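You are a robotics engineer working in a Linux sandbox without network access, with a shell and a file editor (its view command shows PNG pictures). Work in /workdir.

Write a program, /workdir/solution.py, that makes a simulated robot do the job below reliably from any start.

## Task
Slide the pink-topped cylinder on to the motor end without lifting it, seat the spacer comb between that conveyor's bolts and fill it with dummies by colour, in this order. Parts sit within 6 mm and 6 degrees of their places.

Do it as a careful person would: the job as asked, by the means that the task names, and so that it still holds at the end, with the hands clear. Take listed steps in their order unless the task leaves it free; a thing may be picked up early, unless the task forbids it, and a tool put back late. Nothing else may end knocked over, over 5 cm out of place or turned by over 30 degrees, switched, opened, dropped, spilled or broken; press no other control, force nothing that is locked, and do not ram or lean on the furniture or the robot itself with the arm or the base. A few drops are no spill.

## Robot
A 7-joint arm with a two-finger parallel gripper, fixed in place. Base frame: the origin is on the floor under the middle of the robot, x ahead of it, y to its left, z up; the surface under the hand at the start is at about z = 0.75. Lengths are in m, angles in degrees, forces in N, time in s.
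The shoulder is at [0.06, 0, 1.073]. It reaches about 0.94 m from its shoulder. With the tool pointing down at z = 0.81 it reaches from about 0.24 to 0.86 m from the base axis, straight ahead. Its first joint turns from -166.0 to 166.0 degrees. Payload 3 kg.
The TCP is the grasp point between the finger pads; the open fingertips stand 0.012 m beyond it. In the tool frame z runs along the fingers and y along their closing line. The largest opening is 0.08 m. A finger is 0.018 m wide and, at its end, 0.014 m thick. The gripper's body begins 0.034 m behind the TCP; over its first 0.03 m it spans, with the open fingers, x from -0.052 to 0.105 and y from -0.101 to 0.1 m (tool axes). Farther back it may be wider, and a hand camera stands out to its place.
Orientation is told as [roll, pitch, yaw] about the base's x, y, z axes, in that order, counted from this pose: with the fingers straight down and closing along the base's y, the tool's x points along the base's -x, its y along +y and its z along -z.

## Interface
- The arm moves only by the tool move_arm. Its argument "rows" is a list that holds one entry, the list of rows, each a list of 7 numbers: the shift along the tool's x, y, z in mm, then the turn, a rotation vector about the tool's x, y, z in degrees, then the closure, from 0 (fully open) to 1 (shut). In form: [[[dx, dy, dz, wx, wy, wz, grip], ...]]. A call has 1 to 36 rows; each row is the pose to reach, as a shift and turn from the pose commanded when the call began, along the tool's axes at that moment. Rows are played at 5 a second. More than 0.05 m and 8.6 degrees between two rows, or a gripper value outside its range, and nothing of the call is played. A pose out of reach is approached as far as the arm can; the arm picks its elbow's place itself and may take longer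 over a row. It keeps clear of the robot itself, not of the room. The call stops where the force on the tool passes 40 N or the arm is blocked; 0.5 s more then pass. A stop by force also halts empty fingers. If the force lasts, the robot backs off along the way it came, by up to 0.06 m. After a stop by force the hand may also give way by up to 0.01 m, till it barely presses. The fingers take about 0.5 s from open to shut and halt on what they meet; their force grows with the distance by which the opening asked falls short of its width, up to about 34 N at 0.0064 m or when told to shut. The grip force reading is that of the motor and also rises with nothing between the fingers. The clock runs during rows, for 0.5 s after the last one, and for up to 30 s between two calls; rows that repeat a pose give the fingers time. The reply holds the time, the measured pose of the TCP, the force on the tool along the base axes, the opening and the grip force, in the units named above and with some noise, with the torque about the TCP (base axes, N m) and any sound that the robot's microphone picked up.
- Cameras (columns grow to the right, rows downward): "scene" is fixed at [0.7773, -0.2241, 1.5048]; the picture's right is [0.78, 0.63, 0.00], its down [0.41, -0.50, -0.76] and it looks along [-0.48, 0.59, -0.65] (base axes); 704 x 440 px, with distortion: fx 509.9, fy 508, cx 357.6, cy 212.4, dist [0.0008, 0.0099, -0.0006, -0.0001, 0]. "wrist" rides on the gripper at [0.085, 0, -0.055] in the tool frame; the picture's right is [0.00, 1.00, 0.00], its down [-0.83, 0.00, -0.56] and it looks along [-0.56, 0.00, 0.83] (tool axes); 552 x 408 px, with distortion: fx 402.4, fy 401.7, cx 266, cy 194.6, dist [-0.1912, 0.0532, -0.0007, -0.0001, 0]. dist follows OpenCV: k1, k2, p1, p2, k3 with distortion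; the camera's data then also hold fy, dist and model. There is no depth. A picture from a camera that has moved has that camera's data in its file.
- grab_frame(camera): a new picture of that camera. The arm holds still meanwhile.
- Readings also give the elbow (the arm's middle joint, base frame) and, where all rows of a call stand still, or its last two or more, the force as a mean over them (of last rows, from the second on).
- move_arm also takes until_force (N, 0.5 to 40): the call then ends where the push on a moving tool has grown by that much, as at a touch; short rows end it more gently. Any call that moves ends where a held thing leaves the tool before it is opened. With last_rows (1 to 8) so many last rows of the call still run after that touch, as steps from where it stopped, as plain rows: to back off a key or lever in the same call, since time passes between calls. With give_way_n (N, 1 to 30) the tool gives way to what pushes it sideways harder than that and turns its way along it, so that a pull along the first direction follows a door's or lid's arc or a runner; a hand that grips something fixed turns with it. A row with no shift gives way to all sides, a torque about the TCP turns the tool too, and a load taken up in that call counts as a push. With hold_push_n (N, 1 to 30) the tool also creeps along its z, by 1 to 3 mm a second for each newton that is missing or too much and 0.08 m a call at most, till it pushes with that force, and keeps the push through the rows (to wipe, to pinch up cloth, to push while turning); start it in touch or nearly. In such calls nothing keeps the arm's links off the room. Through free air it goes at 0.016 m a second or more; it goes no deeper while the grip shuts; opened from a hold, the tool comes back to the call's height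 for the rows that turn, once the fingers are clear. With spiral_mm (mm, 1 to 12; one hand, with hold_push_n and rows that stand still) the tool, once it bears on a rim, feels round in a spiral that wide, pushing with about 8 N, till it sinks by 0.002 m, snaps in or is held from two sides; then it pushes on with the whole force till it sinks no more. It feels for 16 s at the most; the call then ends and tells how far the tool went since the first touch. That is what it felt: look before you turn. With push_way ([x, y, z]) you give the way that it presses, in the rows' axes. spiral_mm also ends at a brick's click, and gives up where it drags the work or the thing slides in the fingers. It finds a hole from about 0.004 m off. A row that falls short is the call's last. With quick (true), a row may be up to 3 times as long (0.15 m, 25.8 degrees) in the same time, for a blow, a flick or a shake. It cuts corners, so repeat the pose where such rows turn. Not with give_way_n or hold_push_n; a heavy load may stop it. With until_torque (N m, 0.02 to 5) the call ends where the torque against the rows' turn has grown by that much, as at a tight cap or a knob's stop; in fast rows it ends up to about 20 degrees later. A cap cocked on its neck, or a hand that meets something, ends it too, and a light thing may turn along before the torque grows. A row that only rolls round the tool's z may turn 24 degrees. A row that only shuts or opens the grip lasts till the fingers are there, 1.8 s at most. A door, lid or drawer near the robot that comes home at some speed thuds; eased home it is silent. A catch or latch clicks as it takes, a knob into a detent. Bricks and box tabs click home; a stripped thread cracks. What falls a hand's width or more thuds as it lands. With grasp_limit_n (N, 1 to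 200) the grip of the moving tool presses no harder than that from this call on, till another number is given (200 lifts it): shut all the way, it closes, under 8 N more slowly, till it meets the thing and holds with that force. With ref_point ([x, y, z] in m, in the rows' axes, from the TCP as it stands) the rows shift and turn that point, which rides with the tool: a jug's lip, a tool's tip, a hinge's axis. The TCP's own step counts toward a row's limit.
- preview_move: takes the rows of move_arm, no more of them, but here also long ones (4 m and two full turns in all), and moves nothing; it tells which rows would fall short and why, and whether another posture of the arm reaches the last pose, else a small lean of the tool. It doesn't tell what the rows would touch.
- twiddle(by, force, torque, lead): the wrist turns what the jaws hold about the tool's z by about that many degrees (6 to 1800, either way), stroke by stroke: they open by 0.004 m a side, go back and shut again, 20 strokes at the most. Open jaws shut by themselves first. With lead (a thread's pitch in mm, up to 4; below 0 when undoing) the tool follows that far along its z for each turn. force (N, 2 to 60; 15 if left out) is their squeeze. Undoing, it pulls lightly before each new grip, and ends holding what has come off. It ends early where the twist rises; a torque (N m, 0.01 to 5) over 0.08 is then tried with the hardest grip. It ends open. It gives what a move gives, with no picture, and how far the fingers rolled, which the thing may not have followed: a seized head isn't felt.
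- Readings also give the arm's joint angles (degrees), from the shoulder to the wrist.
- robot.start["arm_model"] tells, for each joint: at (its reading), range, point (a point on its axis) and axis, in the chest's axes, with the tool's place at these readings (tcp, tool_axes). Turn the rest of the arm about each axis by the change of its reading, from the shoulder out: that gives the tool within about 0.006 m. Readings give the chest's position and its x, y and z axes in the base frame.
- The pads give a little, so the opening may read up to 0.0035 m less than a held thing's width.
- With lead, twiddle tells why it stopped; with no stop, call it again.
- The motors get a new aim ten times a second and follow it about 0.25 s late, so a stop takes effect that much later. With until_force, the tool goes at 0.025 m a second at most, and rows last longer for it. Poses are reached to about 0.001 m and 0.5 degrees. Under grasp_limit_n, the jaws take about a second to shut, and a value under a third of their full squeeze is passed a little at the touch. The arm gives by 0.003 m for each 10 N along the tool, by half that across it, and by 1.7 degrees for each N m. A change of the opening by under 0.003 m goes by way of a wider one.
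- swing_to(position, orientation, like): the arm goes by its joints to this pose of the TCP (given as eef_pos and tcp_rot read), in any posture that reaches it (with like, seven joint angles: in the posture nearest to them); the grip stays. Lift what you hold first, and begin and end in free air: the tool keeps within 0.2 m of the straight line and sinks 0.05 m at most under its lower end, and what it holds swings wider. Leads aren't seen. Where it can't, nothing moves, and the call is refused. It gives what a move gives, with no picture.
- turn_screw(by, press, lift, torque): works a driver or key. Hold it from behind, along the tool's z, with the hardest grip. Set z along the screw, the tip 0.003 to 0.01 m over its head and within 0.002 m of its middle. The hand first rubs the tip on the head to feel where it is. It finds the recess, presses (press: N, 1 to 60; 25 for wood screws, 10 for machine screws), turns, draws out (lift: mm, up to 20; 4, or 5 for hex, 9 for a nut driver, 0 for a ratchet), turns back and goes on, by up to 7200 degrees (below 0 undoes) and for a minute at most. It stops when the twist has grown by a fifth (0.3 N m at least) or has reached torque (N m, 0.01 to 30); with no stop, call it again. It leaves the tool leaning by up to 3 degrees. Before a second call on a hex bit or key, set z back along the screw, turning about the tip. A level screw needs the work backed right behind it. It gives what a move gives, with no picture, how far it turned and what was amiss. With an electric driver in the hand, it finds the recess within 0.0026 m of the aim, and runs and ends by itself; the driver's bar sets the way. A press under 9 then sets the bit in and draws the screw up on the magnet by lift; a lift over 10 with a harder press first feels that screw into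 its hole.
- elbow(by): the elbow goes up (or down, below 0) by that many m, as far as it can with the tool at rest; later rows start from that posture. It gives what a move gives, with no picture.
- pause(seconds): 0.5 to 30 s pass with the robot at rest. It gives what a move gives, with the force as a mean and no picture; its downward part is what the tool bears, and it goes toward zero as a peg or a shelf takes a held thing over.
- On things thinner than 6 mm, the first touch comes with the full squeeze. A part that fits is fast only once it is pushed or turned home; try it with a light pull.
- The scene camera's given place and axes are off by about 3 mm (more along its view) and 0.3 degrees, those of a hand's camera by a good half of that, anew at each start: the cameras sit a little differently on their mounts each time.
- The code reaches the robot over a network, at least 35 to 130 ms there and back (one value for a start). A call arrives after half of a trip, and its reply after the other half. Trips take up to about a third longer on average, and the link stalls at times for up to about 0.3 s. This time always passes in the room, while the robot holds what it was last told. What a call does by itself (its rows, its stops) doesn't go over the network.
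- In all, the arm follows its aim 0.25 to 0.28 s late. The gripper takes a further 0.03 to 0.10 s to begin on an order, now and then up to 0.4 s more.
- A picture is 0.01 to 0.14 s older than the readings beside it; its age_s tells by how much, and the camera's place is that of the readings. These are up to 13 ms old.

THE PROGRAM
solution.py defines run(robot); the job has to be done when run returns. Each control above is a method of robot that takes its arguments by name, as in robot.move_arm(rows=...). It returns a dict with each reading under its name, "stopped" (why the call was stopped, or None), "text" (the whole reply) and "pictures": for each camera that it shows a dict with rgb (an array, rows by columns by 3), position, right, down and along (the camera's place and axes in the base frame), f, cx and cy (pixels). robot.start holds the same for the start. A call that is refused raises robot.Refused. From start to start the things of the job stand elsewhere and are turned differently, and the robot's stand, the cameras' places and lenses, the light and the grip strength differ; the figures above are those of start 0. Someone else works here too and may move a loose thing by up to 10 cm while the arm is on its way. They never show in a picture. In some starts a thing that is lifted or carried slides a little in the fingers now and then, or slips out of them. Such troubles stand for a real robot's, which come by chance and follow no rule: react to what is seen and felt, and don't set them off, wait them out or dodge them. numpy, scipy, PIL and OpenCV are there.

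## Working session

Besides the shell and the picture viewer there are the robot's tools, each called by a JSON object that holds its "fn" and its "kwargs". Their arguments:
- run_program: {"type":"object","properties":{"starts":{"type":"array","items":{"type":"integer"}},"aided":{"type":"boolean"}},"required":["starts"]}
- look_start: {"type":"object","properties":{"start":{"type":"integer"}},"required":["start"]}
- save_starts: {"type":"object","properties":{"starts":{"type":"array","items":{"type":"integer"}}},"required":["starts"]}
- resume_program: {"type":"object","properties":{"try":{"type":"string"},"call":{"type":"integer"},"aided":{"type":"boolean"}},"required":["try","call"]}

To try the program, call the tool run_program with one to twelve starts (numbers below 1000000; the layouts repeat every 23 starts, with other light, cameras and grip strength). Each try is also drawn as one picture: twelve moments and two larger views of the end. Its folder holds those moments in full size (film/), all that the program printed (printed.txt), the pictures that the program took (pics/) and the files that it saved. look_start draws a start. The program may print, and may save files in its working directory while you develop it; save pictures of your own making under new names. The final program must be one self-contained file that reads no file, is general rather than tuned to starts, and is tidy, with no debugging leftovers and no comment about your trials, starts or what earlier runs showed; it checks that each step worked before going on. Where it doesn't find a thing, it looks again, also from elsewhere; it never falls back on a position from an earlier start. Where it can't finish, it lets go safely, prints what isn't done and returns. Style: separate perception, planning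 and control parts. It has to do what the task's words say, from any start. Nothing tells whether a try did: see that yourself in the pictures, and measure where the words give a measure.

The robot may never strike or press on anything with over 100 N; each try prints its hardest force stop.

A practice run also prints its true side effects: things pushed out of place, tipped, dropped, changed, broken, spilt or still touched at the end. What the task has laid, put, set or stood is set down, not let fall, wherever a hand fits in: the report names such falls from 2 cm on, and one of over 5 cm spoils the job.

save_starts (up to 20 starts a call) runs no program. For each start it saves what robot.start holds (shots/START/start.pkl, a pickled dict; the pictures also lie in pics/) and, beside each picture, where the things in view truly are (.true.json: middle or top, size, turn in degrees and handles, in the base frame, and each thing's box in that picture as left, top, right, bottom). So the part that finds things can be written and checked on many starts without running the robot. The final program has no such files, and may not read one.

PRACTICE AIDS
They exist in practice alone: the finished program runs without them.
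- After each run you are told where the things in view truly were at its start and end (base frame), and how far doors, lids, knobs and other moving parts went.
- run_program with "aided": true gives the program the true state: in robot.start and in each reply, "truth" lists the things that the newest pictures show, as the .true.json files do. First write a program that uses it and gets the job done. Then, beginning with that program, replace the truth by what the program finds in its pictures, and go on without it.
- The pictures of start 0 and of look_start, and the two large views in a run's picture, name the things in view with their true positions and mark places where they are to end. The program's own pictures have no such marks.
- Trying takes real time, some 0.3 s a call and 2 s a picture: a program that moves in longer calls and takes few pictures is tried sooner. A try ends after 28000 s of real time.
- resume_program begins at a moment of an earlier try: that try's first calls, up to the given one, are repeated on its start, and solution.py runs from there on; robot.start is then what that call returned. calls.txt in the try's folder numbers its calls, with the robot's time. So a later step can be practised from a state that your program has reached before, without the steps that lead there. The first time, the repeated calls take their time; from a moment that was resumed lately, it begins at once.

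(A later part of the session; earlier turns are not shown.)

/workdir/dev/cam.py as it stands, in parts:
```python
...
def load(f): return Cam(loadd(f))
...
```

```bash
cd /workdir/dev && cat mk.sh && cat p0_head.py && cat p1_perc.py
```

```text
#!/bin/bash
cd /workdir/dev; cat p0_head.py p1_perc.py p2_plan.py p3_ctrl.py $(ls p4_job.py 2>/dev/null) > sol.py; cat sol.py "$@" > ../solution.py
"""Slide the pink-topped cylinder to the motor end, seat the spacer comb, fill it by colour.

Parts are found by their colours and measured by fitting their outlines to the hand
camera's pictures. Poses are 4 x 4 matrices in the base frame; lengths are in metres and
angles in degrees unless a name says otherwise.
"""
from collections import namedtuple

import cv2
import numpy as np
from scipy.spatial.transform import Rotation

MM = 0.001

# ======================================================================================
# The parts and the robot
# ======================================================================================

TABLE_Z = 0.75                  # nominal; the conveyor's measured height refines it

# Conveyor frame: midway between the inner bolts, level with the rails' tops, x toward the
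# motor end, y away from the red plate.
RAIL_HEIGHT = 95 * MM
BELT_DEPTH = 16 * MM
MOTOR_END = np.array([206.7, 2.0]) * MM         # in front of the motor end's sensor
LANE_Y = 1 * MM                                 # midway between the purple guides

# Comb frame: middle of the top face, x along the row of holes.
COMB_LENGTH, COMB_WIDTH, COMB_HEIGHT = 292 * MM, 81 * MM, 20 * MM
COMB_SEATED = 4 * MM                            # top face above the rails
FIN_HEIGHT, FIN_WIDTH, FIN_THICKNESS = 23 * MM, 38 * MM, 8 * MM
RING_INNER, RING_OUTER = 23 * MM, 30 * MM
HOLES = ((-105 * MM, "red"), (-37 * MM, "purple"), (37 * MM, "purple"), (105 * MM, "red"))

# Dummy and cylinder frames: middle of the body, z along its axis.
RADIUS, HALF_HEIGHT = 20 * MM, 35 * MM
CAP_TOP = 39 * MM

TOOL_DOWN = np.diag([-1.0, 1.0, -1.0, 1.0])
SHOULDER = np.array([0.06, 0.0, 1.073])
WRIST_LENGTH = 0.207                            # from the TCP back to the wrist
EASY_REACH = 0.775                              # from the shoulder to the wrist
FULL_OPENING = 80 * MM
FINGERTIP = 12 * MM                             # beyond the TCP


# ======================================================================================
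# Geometry
# ======================================================================================

def pose_at(position, yaw=0.0, pitch=0.0, roll=0.0):
    pose = np.eye(4)
    pose[:3, :3] = Rotation.from_euler("xyz", [roll, pitch, yaw], degrees=True).as_matrix()
    pose[:3, 3] = position
    return pose


def tool_at(position, yaw, pitch=0.0, roll=0.0):
    return pose_at(position, yaw, pitch, roll) @ TOOL_DOWN


def nudge(step):
    """The pose made of a shift (step[:3]) and a rotation vector in radians (step[3:])."""
    pose = pose_at(step[:3])
    pose[:3, :3] = Rotation.from_rotvec(step[3:]).as_matrix()
    return pose


def step_between(start, end):
    """The step in start's axes for which start @ nudge(step) is end."""
    change = np.linalg.inv(start) @ end
    return np.r_[change[:3, 3], Rotation.from_matrix(change[:3, :3]).as_rotvec()]


def raised(pose, height):
    return pose_at([0, 0, height]) @ pose


def at_height(pose, z):
    return raised(pose, z - pose[2, 3])


def to_base(pose, points):
    return np.asarray(points, float) @ pose[:3, :3].T + pose[:3, 3]


def to_local(pose, points):
    return (np.asarray(points, float) - pose[:3, 3]) @ pose[:3, :3]


def unit(vectors):
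    return vectors / (np.linalg.norm(vectors, axis=-1, keepdims=True) + 1e-12)


def bearing(vector):
    return np.degrees(np.arctan2(vector[1], vector[0]))


def wrapped(angle, middle=0.0, period=360.0):
    return (angle - middle + period / 2) % period - period / 2 + middle


def tilt(pose):
    return np.degrees(np.arccos(min(1.0, abs(pose[2, 2]))))


def gap(pose, other):
    """Level distance between two poses."""
    return np.linalg.norm(pose[:2, 3] - other[:2, 3])


def spokes(count):
    angles = np.arange(count) * 2 * np.pi / count
    return np.c_[np.cos(angles), np.sin(angles), np.zeros(count)]


def drum(radius, half_height, count=12):
    """Points on both rims of a cylinder about z."""
    return np.vstack([spokes(count) * radius + [0, 0, z] for z in (-half_height, half_height)])


def lattice(xs, ys, zs):
    return np.stack(np.meshgrid(xs, ys, zs, indexing="ij"), -1).reshape(-1, 3).astype(float)


# ======================================================================================
# Perception: pictures
# ======================================================================================

# Weights on red, green and blue that make each colour stand out from its surroundings.
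CONTRAST = {"red": (1.0, -1.0, 0.0), "purple": (0.8, -1.6, 0.8), "green": (0.0, 1.0, -1.0),
            "white": (0.2, 0.2, 0.2)}


def ramp(values, low, high):
    return np.clip((values - low) / (high - low), 0.0, 1.0)


def colour_maps(rgb):
    """For each colour name, how well each pixel matches it, from 0 to 1."""
    red, green, blue = np.moveaxis(rgb, -1, 0)
    peak = rgb.max(-1)
    warm, cool = (red - green) / (peak + 10), (blue - green) / (peak + 10)
    light = peak / np.percentile(peak, 85)
    grey = 1 - ramp(np.hypot(warm, cool), 0.2, 0.3)
    return {"red": ramp(warm - np.abs(cool), 0.12, 0.3),
            "pink": ramp(warm - np.abs(cool), 0.06, 0.15) * (1 - ramp(warm, 0.5, 0.6)),
            "purple": ramp(cool, 0.15, 0.3) * ramp(warm, -0.03, 0.04) * (cool > warm),
            "green": ramp(-cool, 0.1, 0.2) * (warm < 0.02),
            "white": ramp(light, 0.45, 0.6) * grey,
            "black": 1 - ramp(light, 0.3, 0.5)}


class View:
    """A picture with its camera. `mount` corrects the camera's reported pose."""

    def __init__(self, picture, mount=np.eye(4)):
        self.rgb = cv2.GaussianBlur(np.asarray(picture["rgb"], np.float32), (0, 0), 0.7)
        self.colours = colour_maps(self.rgb)
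        self.matrix = np.array([[picture["f"], 0, picture["cx"]],
                                [0, picture.get("fy", picture["f"]), picture["cy"]], [0, 0, 1]])
        self.distortion = np.array(picture.get("dist", np.zeros(5)), float)
        axes = np.array([picture["right"], picture["down"], picture["along"]], float).T
        self.reported = pose_at(picture["position"])
        self.reported[:3, :3] = Rotation.from_matrix(axes).as_matrix()
        self.mount = mount
        self.clear = np.zeros(self.rgb.shape[:2], np.float32)
        self.clear[3:-3, 3:-3] = 1

    @property
    def camera(self):
        return self.reported @ self.mount

    def project(self, points):
        local = to_local(self.camera, points)
        depth = np.maximum(local[..., 2], 1e-3)
        x, y = local[..., 0] / depth, local[..., 1] / depth
        k1, k2, p1, p2, k3 = self.distortion
        r2 = np.minimum(x * x + y * y, 1.5)
        scale = 1 + r2 * (k1 + r2 * (k2 + r2 * k3))
        bent = np.stack([x * scale + 2 * p1 * x * y + p2 * (r2 + 2 * x * x),
                         y * scale + p1 * (r2 + 2 * y * y) + 2 * p2 * x * y], -1)
        return np.clip(bent * np.diag(self.matrix)[:2] + self.matrix[:2, 2], -9999, 9999)

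    def on_level(self, pixel, z):
        """Where a pixel's ray meets the level z."""
        flat = cv2.undistortPoints(np.array([[pixel]], float), self.matrix, self.distortion)
        ray, eye = self.camera[:3, :3] @ np.r_[flat.ravel(), 1], self.camera[:3, 3]
        return eye + ray * (z - eye[2]) / min(ray[2], -1e-3)

    @staticmethod
    def sample(image, pixels):
        where = np.ascontiguousarray(pixels, np.float32).reshape(len(pixels), -1, 2)
        values = cv2.remap(image, where, None, cv2.INTER_LINEAR)
        return values.reshape(pixels.shape[:-1] + image.shape[2:])

    def match(self, colour, points):
        """How well the picture shows the colour at each point; 0 where it is not in view."""
        return self.sample(self.colours[colour] * self.clear, self.project(points))

    def shows(self, points):
        return self.sample(self.clear, self.project(points)) > 0.99

    def hide(self, corners):
        """Leave out what lies behind the convex body with these corners."""
        hull = cv2.convexHull(np.round(self.project(corners)).astype(np.int32))
        cv2.fillConvexPoly(self.clear, hull, 0)

    def hide_fingers(self, tool, opening):
        finger = np.vstack([lattice([-10, 10], [-1, 16], [13]),
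                            lattice([-12, 12], [-1, 30], [-34])]) * MM + [0, opening / 2, 0]
        for side in (-1, 1):
            self.hide(to_base(tool, finger * [1, side, 1]))


# ======================================================================================
# Perception: outlines
#
# An outline function takes the camera's place in the part's frame. It returns one row
# for each point of an edge: the point, the edge's direction, the direction into the
# coloured side, and that colour's contrast weights.
# ======================================================================================

def edge_rows(points, along, inward, colour):
    return np.hstack([np.broadcast_to(column, points.shape)
                      for column in (points, along, inward, CONTRAST[colour])])


def line_edge(start, end, inward, colour):
    start, end = np.array(start, float), np.array(end, float)
    points = np.linspace(start, end, max(2, int(np.linalg.norm(end - start) / (2 * MM))))
    return edge_rows(points, unit(end - start), inward, colour)


def arc_edge(middle, radius, outward, inward, colour):
    return edge_rows(middle + outward * radius, np.cross([0, 0, 1], outward), inward, colour)


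# Edges of the conveyor's end plates, in mm: colour, y of both faces, (x, z) of both ends,
# and the (x, z) direction into the colour.
PLATE_TOPS = (
    ("green", (-35.3, -30.2), (141, 0.7), (242, 0.7), (0, -1)),
    ("green", (30.2, 35.3), (141, 0.7), (242, 0.7), (0, -1)),
    ("red", (-35.3, -30.2), (-138, 0.7), (-238, 0.7), (0, -1)),
    ("green", (30.2, 35.3), (-138, 0.7), (-238, 0.7), (0, -1)))
PLATE_FRONTS = (
    ("green", (-36.3, -36.3), (182.5, -27), (182.5, -3), (1, 0)),
    ("green", (-36.3, -36.3), (168.7, -78), (168.7, -62), (1, 0)),
    ("green", (-36.3, -36.3), (130, -28.5), (180, -28.5), (0, -1)),
    ("green", (-35.3, -30.2), (127.5, -58), (127.5, -36), (1, 0)),
    ("green", (-35.3, -30.2), (252.7, -75), (252.7, -35), (-1, 0)),
    ("red", (-36.3, -36.3), (-183.6, -27), (-183.6, -3), (-1, 0)),
    ("red", (-36.3, -36.3), (-166.4, -78), (-166.4, -62), (-1, 0)),
    ("red", (-36.3, -36.3), (-127, -28.5), (-181, -28.5), (0, -1)),
    ("red", (-35.3, -30.2), (-124.8, -58), (-124.8, -36), (-1, 0)),
    ("red", (-35.3, -30.2), (-248.8, -75), (-248.8, -58), (1, 0)))


def conveyor_outline(eye):
    eye = eye / MM
    rows = []
    for colour, faces, start, end, inward in PLATE_TOPS + (PLATE_FRONTS if eye[1] < -90 else ()):
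        near, far = sorted(faces, key=lambda y: abs(y - eye[1]))
        y = near if np.dot(eye[::2] - start, inward) > 0 else far
        rows.append(line_edge(np.insert(np.array(start, float), 1, y) * MM,
                              np.insert(np.array(end, float), 1, y) * MM,
                              [inward[0], np.sign(np.mean(faces) - y), inward[1]], colour))
    return np.vstack(rows)


def comb_outline(eye):
    out = spokes(60)
    rows = np.vstack([arc_edge([x, 0, 0], radius, out, out * side, colour) for x, colour in HOLES
                      for radius, side in ((RING_INNER, 1), (RING_OUTER, -1))])
    sight = rows[:, None, :3] + unit(eye - rows[:, :3])[:, None] * np.arange(0, 60, 4)[:, None] * MM
    fin = np.array([FIN_THICKNESS / 2, FIN_WIDTH / 2, FIN_HEIGHT]) + 0.7 * MM
    return rows[~(np.abs(sight) < fin).all(-1).any(-1)]


def flank_edges(eye, radius, low, high, colour):
    """The two straight edges that a cylinder about z shows."""
    spread = np.degrees(np.arccos(min(1.0, radius / max(np.hypot(*eye[:2]), 1e-6))))
    sides = [pose_at([0, 0, 0], bearing(eye) + turn)[:3, 0] for turn in (-spread, spread)]
    return [line_edge(out * radius + [0, 0, low], out * radius + [0, 0, high], -out, colour)
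            for out in sides if spread > 0]


def dummy_outline(colour):
    rounding = 1.5 * MM

    def outline(eye):
        rows = flank_edges(eye, RADIUS, 3 * MM - HALF_HEIGHT, HALF_HEIGHT - 3 * MM, colour)
        wall_seen = spokes(64) @ eye > RADIUS
        for end in (-1, 1):
            out = spokes(64)[wall_seen != (end * eye[2] > HALF_HEIGHT)]
            rim = arc_edge([0, 0, end * (HALF_HEIGHT - rounding)], RADIUS - rounding, out,
                           -out - [0, 0, end], colour)
            across = unit(np.cross(rim[:, 3:6], eye - rim[:, :3]))
            rim[:, :3] -= rounding * across * np.sign((across * rim[:, 6:9]).sum(1))[:, None]
            rows.append(rim)
        return np.vstack(rows)
    return outline


def cylinder_outline(eye):
    """The white lower half of the pink-topped cylinder."""
    band = 2 * MM
    out = spokes(64)[spokes(64) @ eye > RADIUS]
    return np.vstack(flank_edges(eye, RADIUS, 8 * MM - HALF_HEIGHT, band - 2 * MM, "white")
                     + [arc_edge([0, 0, band], RADIUS, out, [0, 0, -1], "white")])


# ======================================================================================
# Perception: fitting outlines to pictures
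# ======================================================================================

# leeway: how far the pose may be off along (mm) and about (degrees) its own three axes.
Guess = namedtuple("Guess", "outline pose leeway views")
# seen: the number of outline points in view; support: the share of them that lie on an edge.
Fit = namedtuple("Fit", "pose seen support")

LEEWAY_UNITS = np.r_[[MM] * 3, [np.radians(1)] * 3]
ON_LEVEL = (20, 20, 0.5, 0.01, 0.01, 10)
FIXED = (1e-4,) * 6


def edge_offsets(view, outline, pose, reach):
    """Look for an edge within `reach` pixels across each outline point that is in view.

    Returns the points in the base frame, each edge's offset in pixels (NaN if there is
    none), and the pixels by which each point moves toward its edge per metre of shift.
    """
    rows = outline(to_local(pose, view.camera[:3, 3]))
    if len(rows):
        rows = rows[view.shows(to_base(pose, rows[:, :3]))]
    if not len(rows):
        return np.zeros((0, 3)), np.zeros(0), np.zeros((0, 3))
    points = to_base(pose, rows[:, :3])
    pixels = view.project(points)
    slopes = (view.project(points[:, None] + np.eye(3) * 1e-4) - pixels[:, None]) / 1e-4
    along, inward = (np.einsum("nk,nkp->np", rows[:, k:k + 3] @ pose[:3, :3].T, slopes)
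                     for k in (3, 6))
    along = unit(along)
    normal = along[:, ::-1] * [1, -1]
    normal *= np.where((normal * inward).sum(1) < 0, -1, 1)[:, None]

    steps = np.arange(-reach - 1.5, reach + 1.6, 0.5)
    probes = pixels[:, None] + steps[:, None] * normal[:, None]
    rgb = sum(view.sample(view.rgb, probes + side * along[:, None]) for side in (-1, 0, 1)) / 3
    level = np.einsum("nsc,nc->ns", rgb, rows[:, 9:])
    clear = view.sample(view.clear, probes) > 0.5
    rise = (level[:, 4:] - level[:, :-4]) * (clear[:, 4:] & clear[:, :-4])
    steps = steps[3:-3]
    before, middle, after = rise[:, :-2], rise[:, 1:-1], rise[:, 2:]
    peaks = middle * ((middle >= before) & (middle > after) & (middle > 5))
    best = np.arange(len(rows)), np.argmax(peaks * np.exp(-0.5 * (steps / reach) ** 2), 1)
    bend = np.maximum(2 * middle[best] - before[best] - after[best], 1e-6)
    offsets = steps[best[1]] + 0.25 * (after[best] - before[best]) / bend
    offsets[peaks[best] <= 0] = np.nan
    return points, offsets, np.einsum("nkp,np->nk", slopes, normal)


def pose_slopes(pose, points, slopes):
    """Turn slopes per shift of the points into slopes per step of a pose that carries them."""
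    local = slopes @ pose[:3, :3]
    return np.c_[local, np.cross(to_local(pose, points), local)]


def fit_together(guesses, reach, mount_leeway=FIXED):
    """Fit several parts at once; with mount_leeway, also the mount that their views share."""
    views = {view for guess in guesses for view in guess.views}
    starts = [guess.pose for guess in guesses] + [guesses[0].views[0].mount]
    leeways = [guess.leeway for guess in guesses] + [mount_leeway]
    stiffness = (np.array(leeways) * LEEWAY_UNITS).ravel() ** -2.0
    poses = list(starts)
    for span in np.maximum(2, np.round(reach * np.array([1, 1, 0.6, 0.3, 0, 0]))):
        slopes, offsets = [], []
        for k, guess in enumerate(guesses):
            for view in guess.views:
                points, offset, slope = edge_offsets(view, guess.outline, poses[k], span)
                block = np.zeros((len(points), len(stiffness)))
                block[:, 6 * k:6 * k + 6] = pose_slopes(poses[k], points, slope)
                block[:, -6:] = -pose_slopes(view.camera, points, slope)
                slopes.append(block[np.isfinite(offset)])
                offsets.append(offset[np.isfinite(offset)])
        slopes, offsets = np.vstack(slopes), np.concatenate(offsets)
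        drift = np.concatenate([step_between(*pair) for pair in zip(starts, poses)])
        step = np.zeros(len(stiffness))
        for scale in span * np.array([1, 0.5, 0.3, 0.2, 0.2]):
            weighted = slopes.T / (1 + ((offsets - slopes @ step) / scale) ** 2) ** 2
            step = np.linalg.solve(weighted @ slopes + np.diag(stiffness),
                                   weighted @ offsets - stiffness * drift)
        poses = [pose @ nudge(part) for pose, part in zip(poses, step.reshape(-1, 6))]
        if mount_leeway != FIXED:
            for view in views:
                view.mount = poses[-1]
    return [judge(guess.outline, pose, guess.views) for guess, pose in zip(guesses, poses)]


def judge(outline, pose, views):
    offsets = np.concatenate([edge_offsets(view, outline, pose, 3)[1] for view in views])
    return Fit(pose, len(offsets), np.sum(np.abs(offsets) < 1.2) / max(len(offsets), 1))


def fit(outline, pose, leeway, views, reach=8):
    return fit_together([Guess(outline, pose, leeway, views)], reach)[0]


def best_pose(fits, seen, support):
    """The pose of the best fit that is in view and supported well enough, or None."""
    good = [f for f in fits if f.seen >= seen and f.support >= support]
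    return max(good, key=lambda f: f.seen * f.support ** 2).pose if good else None


# ======================================================================================
# Perception: finding the parts
# ======================================================================================

def patches(view, colour, z):
    """Middles of the largest patches of a colour, taken to lie at the level z."""
    mask = (view.colours[colour] * view.clear > 0.5).astype(np.uint8)
    _, _, stats, middles = cv2.connectedComponentsWithStats(cv2.erode(mask, np.ones((3, 3))))
    areas = stats[1:, cv2.CC_STAT_AREA]
    return [view.on_level(middles[k + 1], z) for k in np.argsort(-areas)[:10] if areas[k] > 60]


def find_conveyors(views):
    """Poses of conveyors that show a green motor plate and a red idler plate, best first."""
    greens, reds = ([p for view in views for p in patches(view, colour, TABLE_Z + 0.065)]
                    for colour in ("green", "red"))
    fits = []
    for green in greens:
        for red in reds:
            if abs(np.linalg.norm(green - red) - 0.4) < 0.035:
                pose = pose_at((green + red) / 2, bearing(green - red)) @ pose_at([0, 0.035, 0.03])
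                fits.append(fit(conveyor_outline, pose, (30, 30, 5, 0.01, 0.01, 10), views, 14))
    fits.sort(key=lambda f: -f.support)
    return [f.pose for f in fits if f.seen >= 200 and f.support >= 0.5]


def level_grid(middle, span, z, pitch):
    ticks = np.arange(-span, span, pitch)
    return lattice(middle[0] + ticks, middle[1] + ticks, [z]).reshape(len(ticks), len(ticks), 3)


def find_rings(view, colour, z):
    pitch = 3 * MM
    grid = level_grid([0.3, 0.0], 0.85, z, pitch)
    radii = np.hypot(*np.mgrid[-12:13, -12:13]) * pitch
    ring = (radii > RING_INNER) & (radii < RING_OUTER)
    hole = radii < RING_INNER - 5 * MM
    score = cv2.filter2D(view.match(colour, grid), -1, ring / ring.sum() - hole / hole.sum())
    tops = (score > 0.25) & (score >= cv2.dilate(score, np.ones((13, 13))))
    return grid[tops][np.argsort(-score[tops])[:5]]


def find_comb(view, z):
    """Pose of the empty comb with its top face near the level z, or None."""
    reds, purples = find_rings(view, "red", z), find_rings(view, "purple", z)
    pitch = HOLES[1][0] - HOLES[0][0]
    guesses = [pose_at(purple + (other - purple) * share, bearing(other - purple))
               for k, purple in enumerate(purples)
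               for others, share in ((reds, -0.5), (purples[:k], 0.5)) for other in others
               if abs(np.linalg.norm(other - purple) - pitch) < 8 * MM]
    return best_pose([fit(comb_outline, pose, (20, 20, 3, 1, 1, 10), [view], 12)
                      for pose in guesses], 200, 0.55)


def find_dummies(view, colour, floor, lying=False):
    """Fits of the dummies of a colour that stand, or lie, on the level `floor`."""
    grid = level_grid(view.camera[:2, 3], 0.7, floor + (RADIUS if lying else HALF_HEIGHT), 4 * MM)
    inside = cv2.erode(view.match(colour, grid), np.ones((5, 5))) > 0.4
    middles = grid[inside][:20000]
    if not len(middles):
        return []
    turns = [pose_at([0, 0, 0], yaw, 90) for yaw in range(0, 180, 15)] if lying else [np.eye(4)]
    body = np.vstack([drum(RADIUS - 2 * MM, HALF_HEIGHT - 2 * MM), drum(12 * MM, 20 * MM, 4)])

    def filling(points):
        shown = view.shows(points).sum(-1)
        return view.match(colour, points).sum(-1) / np.maximum(shown, 0.75 * len(body))

    scores = np.array([filling(middles[:, None] + to_base(turn, body)) for turn in turns])
    leeway = (0.5, 20, 20, 15, 0.01, 0.01) if lying else ON_LEVEL
    found = []
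    for _ in range(14):
        turn, k = np.unravel_index(scores.argmax(), scores.shape)
        if scores[turn, k] < 0.7:
            break
        result = fit(dummy_outline(colour), pose_at(middles[k]) @ turns[turn], leeway, [view])
        good = (result.seen >= 70 and result.support >= 0.6
                and filling(to_base(result.pose, body)) >= 0.7)
        if good and all(gap(result.pose, other.pose) > RADIUS for other in found):
            found.append(result)
        scores[:, np.linalg.norm(middles - middles[k], axis=1) < (30 if good else 12) * MM] = 0
    return found


def find_cylinder(view, conveyor):
    """Pose of the pink-topped cylinder on the conveyor's belt, or None."""
    middles = to_base(conveyor, lattice(np.arange(-250, 250, 2) * MM, np.arange(-8, 9, 2) * MM,
                                        [HALF_HEIGHT - BELT_DEPTH]))
    toward = unit((view.camera[:3, 3] - middles) * [1, 1, 0])
    wall = np.stack([toward @ pose_at([0, 0, 0], turn)[:3, :3] for turn in range(-60, 61, 20)], 1)
    marks = (("pink", spokes(8) * 6 * MM + [0, 0, CAP_TOP]),
             ("black", spokes(12) * 17 * MM + [0, 0, CAP_TOP - 1 * MM]),
             ("black", wall * RADIUS + [0, 0, 8 * MM]),
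             ("white", wall * RADIUS - [0, 0, 5 * MM]))
    scores = np.prod([view.match(colour, middles[:, None] + points).mean(1)
                      for colour, points in marks], 0)
    if scores.max() < 0.15:
        return None
    pose = pose_at(middles[scores.argmax()], bearing(conveyor[:2, 0]))
    return best_pose([fit(cylinder_outline, pose, (5, 5, 0.1, 0.01, 0.01, 0.01), [view])], 25, 0.5)
```

```bash
cd /workdir/dev && cat p2_plan.py p3_ctrl.py x_survey.py util.py t6.py; ls; ls ../runs
```

```text
# ======================================================================================
# Planning
# ======================================================================================

ROW_TIME = 0.2


def wrist_yaw(yaw, position):
    """The same yaw, counted so that it lies within the wrist's range at that position."""
    return wrapped(yaw, bearing(position) + 45)


def eased_path(start, end, speed):
    """Tool poses, one for each row, that keep the wrist off the end of its range."""
    def coordinates(pose):
        roll, pitch, yaw = Rotation.from_matrix((pose @ TOOL_DOWN)[:3, :3]).as_euler("xyz", True)
        return np.r_[pose[:3, 3], wrist_yaw(yaw, pose[:3, 3]), pitch, roll]

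    first = coordinates(start)
    change = coordinates(end) - first
    count = int(np.ceil(1.5 * max(np.linalg.norm(change[:3]) / (speed * ROW_TIME),
                                  np.abs(change[3:]).sum() / 8, 0.1)))
    shares = np.arange(1, count + 1) / count
    rows = first + (shares ** 2 * (3 - 2 * shares))[:, None] * change
    return [tool_at(row[:3], *row[3:]) for row in rows]


def stretch(tool):
    """How far the wrist is beyond easy reach at this tool pose."""
    return np.linalg.norm(to_base(tool, [0, 0, -WRIST_LENGTH]) - SHOULDER) - EASY_REACH


def viewpoint(camera, point, yaw, distance, pitch=0.0):
    """A tool pose within reach from which the hand camera looks at the point."""
    tool = tool_at([0, 0, 0], yaw, pitch)
    tool[:3, 3] = point - to_base(tool @ camera, [0, 0, distance])
    tool[:2, 3] *= max(1.0, 0.33 / np.linalg.norm(tool[:2, 3]))
    while stretch(tool) > 0:
        tool[:2, 3] *= 0.99
    return tool


# ======================================================================================
# Control
# ======================================================================================

class Trouble(Exception):
    """A step did not go as planned."""


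class Arm:
    """Moves to poses in the base frame, starting each move from the measured pose."""

    def __init__(self, robot):
        self.robot = robot
        self.readings = robot.start
        self.closure = float(np.clip(1 - self.opening / FULL_OPENING, 0, 1))
        self.mount = np.eye(4)
        self.camera = np.linalg.inv(self.pose) @ View(robot.start["pictures"]["wrist"]).reported

    @property
    def pose(self):
        roll, pitch, yaw = self.readings["tcp_rot"]
        return tool_at(self.readings["eef_pos"], yaw, pitch, roll)

    @property
    def opening(self):
        return self.readings["grip_width"]

    def look(self):
        view = View(self.robot.grab_frame(camera="wrist")["pictures"]["wrist"], self.mount)
        view.hide_fingers(self.pose, self.opening)
        return view

    def play(self, poses, **options):
        """Run through the poses in one call. Returns why it stopped early, or None."""
        steps = [step_between(self.pose, pose) / LEEWAY_UNITS for pose in poses]
        rows = [[*map(float, step), self.closure] for step in steps]
        self.readings = self.robot.move_arm(rows=[rows], **options)
        return self.readings["stopped"]

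    def move(self, target, speed=0.2, **options):
        """Go straight to the target, easing in and out. Returns why it stopped, or None."""
        poses = eased_path(self.pose, target, speed) + [target]
        for first in range(0, len(poses), 36):
            stopped = self.play(poses[first:first + 36], **options)
            if stopped:
                return stopped
        return None

    def go(self, target, speed=0.2):
        """Move through free air."""
        stopped = self.move(target, speed)
        if stopped:
            raise Trouble(f"the arm was stopped on its way: {stopped}")

    def settle(self, target):
        """Move through free air, then take out what error is left."""
        for _ in range(5):
            self.go(target)
            error = np.abs(step_between(self.pose, target) / LEEWAY_UNITS)
            if error[:3].max() < 0.3 and error[3:].max() < 0.15:
                return
        if error.max() > 1.5:
            raise Trouble("the arm does not reach the pose")

    def open_to(self, opening):
        self.closure = float(np.clip(1 - opening / FULL_OPENING, 0, 1))
        self.play([self.pose] * 2)


def run(robot):
    arm=Arm(robot)
    comb=find_comb(View(robot.start['pictures']['scene']),TABLE_Z+COMB_HEIGHT)
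    print('comb',None if comb is None else comb[:3,3])
    az=bearing(comb[:3,3])-15
    def look(t):
        arm.go(t); r=arm.readings
        print(r['time'],(step_between(arm.pose,t)/LEEWAY_UNITS).round(1),r['joint angles'])
        return arm.look()
    views=[]
    for a in (az,az-30,az+30):
        views.append(look(tool_at(to_base(pose_at([0,0,0],a),[0.42,0,1.17]),a)))
        cs=find_conveyors(views)
        if cs: break
    C=cs[0]; phi=bearing(C[:2,1]); print('conv',len(views),C[:3,3],phi)
    look(viewpoint(arm.camera,to_base(C,[.17,-.01,-.02]),phi,0.27))
    look(viewpoint(arm.camera,to_base(C,[.05,-.2,-.06]),phi,0.42))
    p=comb[:3,3]; az=bearing(p)
    look(viewpoint(arm.camera,p,az-50,0.29,20))
    look(viewpoint(arm.camera,p,az+20,0.31,-8))
    look(viewpoint(arm.camera,p,az+80,0.29,25))
    look(viewpoint(arm.camera,p,az+130,0.29))
    look(viewpoint(arm.camera,to_base(C,[-.18,-.01,-.02]),phi+55,0.25))
    look(viewpoint(arm.camera,to_base(C,[-.18,-.01,-.02]),phi-40,0.25))
    look(viewpoint(arm.camera,to_base(C,[-.18,-.01,-.02]),phi,0.27))
    t=arm.pose
    for d in (.0003,.0005,.001,-.0003,-.0005,-.001):
        t0=arm.pose; arm.go(pose_at([d,d,0])@t0); print(d,((arm.pose-t0)[:3,3]*1000).round(1))
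from sol import *
import glob,json,pickle,sys
from cam import loadd
np.set_printoptions(precision=2,suppress=True,linewidth=200)
CAM=np.eye(4); CAM[:3,:3]=Rotation.from_matrix(np.array([[0,1,0],[-.827,0,-.5622],[-.5622,0,.827]]).T).as_matrix(); CAM[:3,3]=[.085,0,-.0542]
def V(f,opening=.08,mount=np.eye(4)):
    v=View(loadd(f),mount); v.tool=v.reported@np.linalg.inv(CAM); v.hide_fingers(v.tool,opening); v.f=f; return v
def draw(v,items,sc=2):
    im=cv2.resize(cv2.imread(v.f),None,fx=sc,fy=sc,interpolation=cv2.INTER_CUBIC)
    cs,_=cv2.findContours(cv2.resize(v.clear,None,fx=sc,fy=sc).astype(np.uint8),cv2.RETR_LIST,cv2.CHAIN_APPROX_NONE); cv2.drawContours(im,cs,-1,(255,255,0),1)
    for o,pose in items:
        P,off,_=edge_offsets(v,o,pose,3)
        if len(P):
          for (x,y),e in zip((v.project(P)+.5)*sc-.5,off): cv2.circle(im,(int(round(x)),int(round(y))),1,(0,255,0) if abs(e)<1.2 else (0,255,255) if np.isfinite(e) else (0,0,0),-1)
    cv2.putText(im,v.f.split('runs/')[-1],(4,14),0,0.45,(0,255,255),1)
    return im
def sheet(ims,cols,f='/tmp/a.png'):
    ims=list(ims)
    while len(ims)%cols: ims.append(ims[0]*0)
    cv2.imwrite(f,np.vstack([np.hstack(ims[i:i+cols]) for i in range(0,len(ims),cols)]))
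def S(a,b): return step_between(a,b)/LEEWAY_UNITS
I4=np.eye(4)
from util import *
out={}
for run in sorted(glob.glob('../runs/008_*')):
    s=run.split('start')[-1]; T={x['name']:x for x in json.load(open(f'../shots/{s}/pics/000_scene.true.json'))['things']}
    vs=[V(f) for f in sorted(glob.glob(run+'/pics/*wrist.png'))[1:]]
    C=find_conveyors(vs[:1])[0]; comb=find_comb(vs[3],.77)
    def cal(ci,ki):
        for v in vs: v.mount=I4
        g=[]
        if ci: g.append(Guess(conveyor_outline,C,(10,10,5,.01,.01,3),[vs[i] for i in ci]))
        if ki: g.append(Guess(comb_outline,comb,(10,10,5,.01,.01,3),[vs[i] for i in ki]))
        r=fit_together(g,8,(2,2,2,.3,.3,.3)); return r,g[0].views[0].mount
    r,m=cal(range(1,10),range(1,10)); out[run]=(m,r[0].pose,r[1].pose)
    print(s,'all',S(I4,m),'sup %.2f %.2f'%(r[0].support,r[1].support),'comb',(r[1].pose[:3,3]-T['spacer comb']['centre'])*1000,'cyl',to_local(r[0].pose,T['pink-topped cylinder']['centre'])*1000,'yaw %.2f'%bearing(r[0].pose[:2,0]))
    print('     comb',S(m,cal([],[3,4,5,6])[1]),'conv',S(m,cal([1,2,7,8,9],[])[1]))
    for v in vs: v.mount=m
    if s=='50': sheet([draw(v,[(conveyor_outline,r[0].pose),(comb_outline,r[1].pose)],1.2) for v in vs[1:]],3)
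pickle.dump(out,open('cal008.pkl','wb'))
005_start7_h.npy
ba.py
base.py
cal008.pkl
cam.py
mk.sh
mont.py
p0_head.py
p1_perc.py
p2_plan.py
p3_ctrl.py
sol.py
summ.py
t1.py
t2.py
t3.py
t4.py
t5.py
t6.py
t7.py
util.py
x_survey.py
003_start7
004_start12
005_start7
008_start0
008_start1
008_start12
008_start15
008_start2
008_start24
008_start4
008_start44
008_start50
008_start56
008_start7
008_start8
```

View /workdir/start0/pics/000_scene.png

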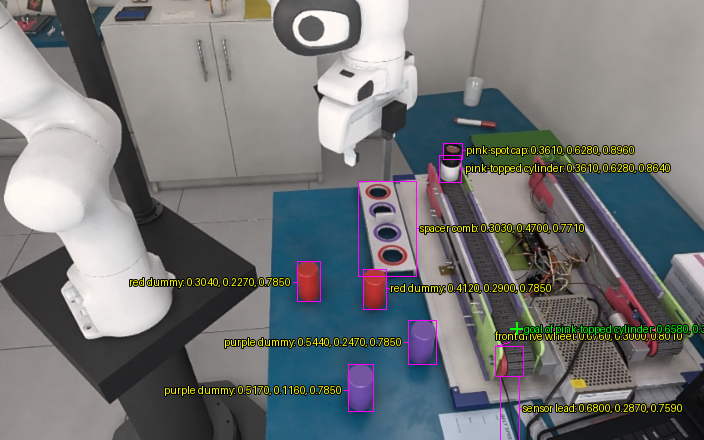

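```bash
cd /workdir/dev && cat mont.py t7.py; cat ../shots/0/pics/000_scene.true.json | python3 -c "
import json,sys
d=json.load(sys.stdin)
for k,v in d.items():
    if k!='things': print(k,v)
for t in d['things']: print(t)
"; ls ../runs/008_start0 ../runs/008_start0/pics; python3 mont.py /tmp/a.png 3 0.9 $(ls ../runs/008_start0/pics/*wrist.png | tail -n 9)
```

```text
import sys,cv2,numpy as np
# usage: mont.py out cols scale files...
out,cols,sc=sys.argv[1],int(sys.argv[2]),float(sys.argv[3])
ims=[]
for f in sys.argv[4:]:
    im=cv2.imread(f); im=cv2.resize(im,None,fx=sc,fy=sc,interpolation=cv2.INTER_CUBIC if sc>1 else cv2.INTER_AREA)
    cv2.putText(im,'/'.join(f.split('/')[-3:]).replace('/pics',''),(4,14),0,0.45,(0,255,255),1); ims.append(im)
h=max(i.shape[0] for i in ims);w=max(i.shape[1] for i in ims)
ims=[cv2.copyMakeBorder(i,0,h-i.shape[0],0,w-i.shape[1],0) for i in ims]
while len(ims)%cols: ims.append(ims[0]*0)
cv2.imwrite(out,np.vstack([np.hstack(ims[i:i+cols]) for i in range(0,len(ims),cols)]))
from util import *
import sol
cal=pickle.load(open('cal008.pkl','rb')); R=[];E={}
for run,(m,C,K) in cal.items():
    vs=[V(f,mount=m) for f in sorted(glob.glob(run+'/pics/*wrist.png'))[1:]]
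    r=[]
    for x,col in HOLES:
        A=[];b=[]
        for v in vs[3:7]:
            P,off,sl=edge_offsets(v,comb_outline,K,3); L=to_local(K,P)-[x,0,0]; sl=sl@K[:3,:3]; rr=np.linalg.norm(L,axis=1); k=(rr<.031)&(abs(off)<1.5)
            rad=(sl*unit(L)).sum(1); A.append(np.c_[sl,rad*(rr<.026),rad*(rr>.026)][k]); b.append(off[k])
        A=np.vstack(A);b=np.concatenate(b); x=np.linalg.lstsq(A,b,rcond=None)[0]; r.append(np.r_[x*1000,np.std(A@x-b)])
    R.append(r)
    print(run[-8:],*[S(K,fit(comb_outline,K,(5,5,5,.01,.01,3),[v],3).pose)[:3] for v in vs[3:7]])
    for seg in PLATE_TOPS+PLATE_FRONTS:
        sol.PLATE_TOPS,sol.PLATE_FRONTS=((seg,),()) if seg in PLATE_TOPS else ((),(seg,))
        for i in (1,2,8,9):
            P,off,sl=edge_offsets(vs[i],conveyor_outline,C,3); sl=sl@C[:3,:3]; k=np.isfinite(off)
            if k.sum()>4: E.setdefault(seg,{}).setdefault(i,[]).append([np.median(off[k]),np.median(off[k]/sl[k][:,0 if seg[4][0] else 2])*1000])
    sol.PLATE_TOPS,sol.PLATE_FRONTS=PLATE_TOPS,PLATE_FRONTS
print(np.mean(R,0));print(np.std(R,0))
for seg,d in E.items(): print(seg[:3],{i:'%.1fpx %.1fmm'%tuple(np.mean(x,0)) for i,x in d.items()})
time_s 0.0
{'name': 'pink-topped cylinder', 'centre': [0.361, 0.628, 0.864], 'size': [0.04, 0.04, 0.07], 'yaw': -45.0, 'tilt': 0, 'foot_top_z': [0.829, 0.899], 'box': [439, 155, 461, 182]}
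{'name': 'spacer comb', 'centre': [0.303, 0.47, 0.771], 'size': [0.292, 0.081, 0.043], 'yaw': -45.0, 'tilt': 0, 'foot_top_z': [0.75, 0.793], 'box': [358, 181, 416, 276]}
{'name': 'red dummy', 'centre': [0.304, 0.227, 0.785], 'size': [0.04, 0.04, 0.07], 'yaw': 1.0, 'tilt': 0, 'foot_top_z': [0.75, 0.82], 'box': [297, 261, 320, 301]}
{'name': 'purple dummy', 'centre': [0.544, 0.247, 0.785], 'size': [0.04, 0.04, 0.07], 'yaw': -144.0, 'tilt': 0, 'foot_top_z': [0.75, 0.82], 'box': [408, 320, 436, 364]}
{'name': 'purple dummy', 'centre': [0.517, 0.116, 0.785], 'size': [0.04, 0.04, 0.07], 'yaw': -110.0, 'tilt': 0, 'foot_top_z': [0.75, 0.82], 'box': [348, 364, 373, 411]}
{'name': 'red dummy', 'centre': [0.412, 0.29, 0.785], 'size': [0.04, 0.04, 0.07], 'yaw': 171.0, 'tilt': 0, 'foot_top_z': [0.75, 0.82], 'box': [363, 269, 386, 309]}
{'name': 'pink-spot cap', 'centre': [0.361, 0.628, 0.896], 'size': [0.037, 0.037, 0.012], 'yaw': -45.0, 'tilt': 0, 'foot_top_z': [0.89, 0.902], 'box': [443, 143, 462, 159]}
{'name': 'front drive wheel', 'centre': [0.676, 0.3, 0.801], 'moves': 'turns', 'axis': [0.71, 0.71, 0.0], 'pivot': [0.681, 0.304, 0.801], 'now': 0.0, 'shut_open': [0.0, 360.0], 'box': [495, 346, 523, 376]}
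{'name': 'sensor lead', 'centre': [0.68, 0.287, 0.759], 'corners': [[0.611, 0.413, 0.765], [0.605, 0.403, 0.764], [0.775, 0.171, 0.755], [0.775, 0.171, 0.755]], 'top_z': 0.765, 'box': [500, 376, 519, 442]}
../runs/008_start0:
calls.txt
film
film.png
pics
printed.txt
solution.py

../runs/008_start0/pics:
000_scene.json
000_scene.png
000_wrist.json
000_wrist.png
002_wrist.json
002_wrist.png
005_wrist.json
005_wrist.png
007_wrist.json
007_wrist.png
010_wrist.json
010_wrist.png
012_wrist.json
012_wrist.png
015_wrist.json
015_wrist.png
017_wrist.json
017_wrist.png
020_wrist.json
020_wrist.png
022_wrist.json
022_wrist.png
025_wrist.json
025_wrist.png
```

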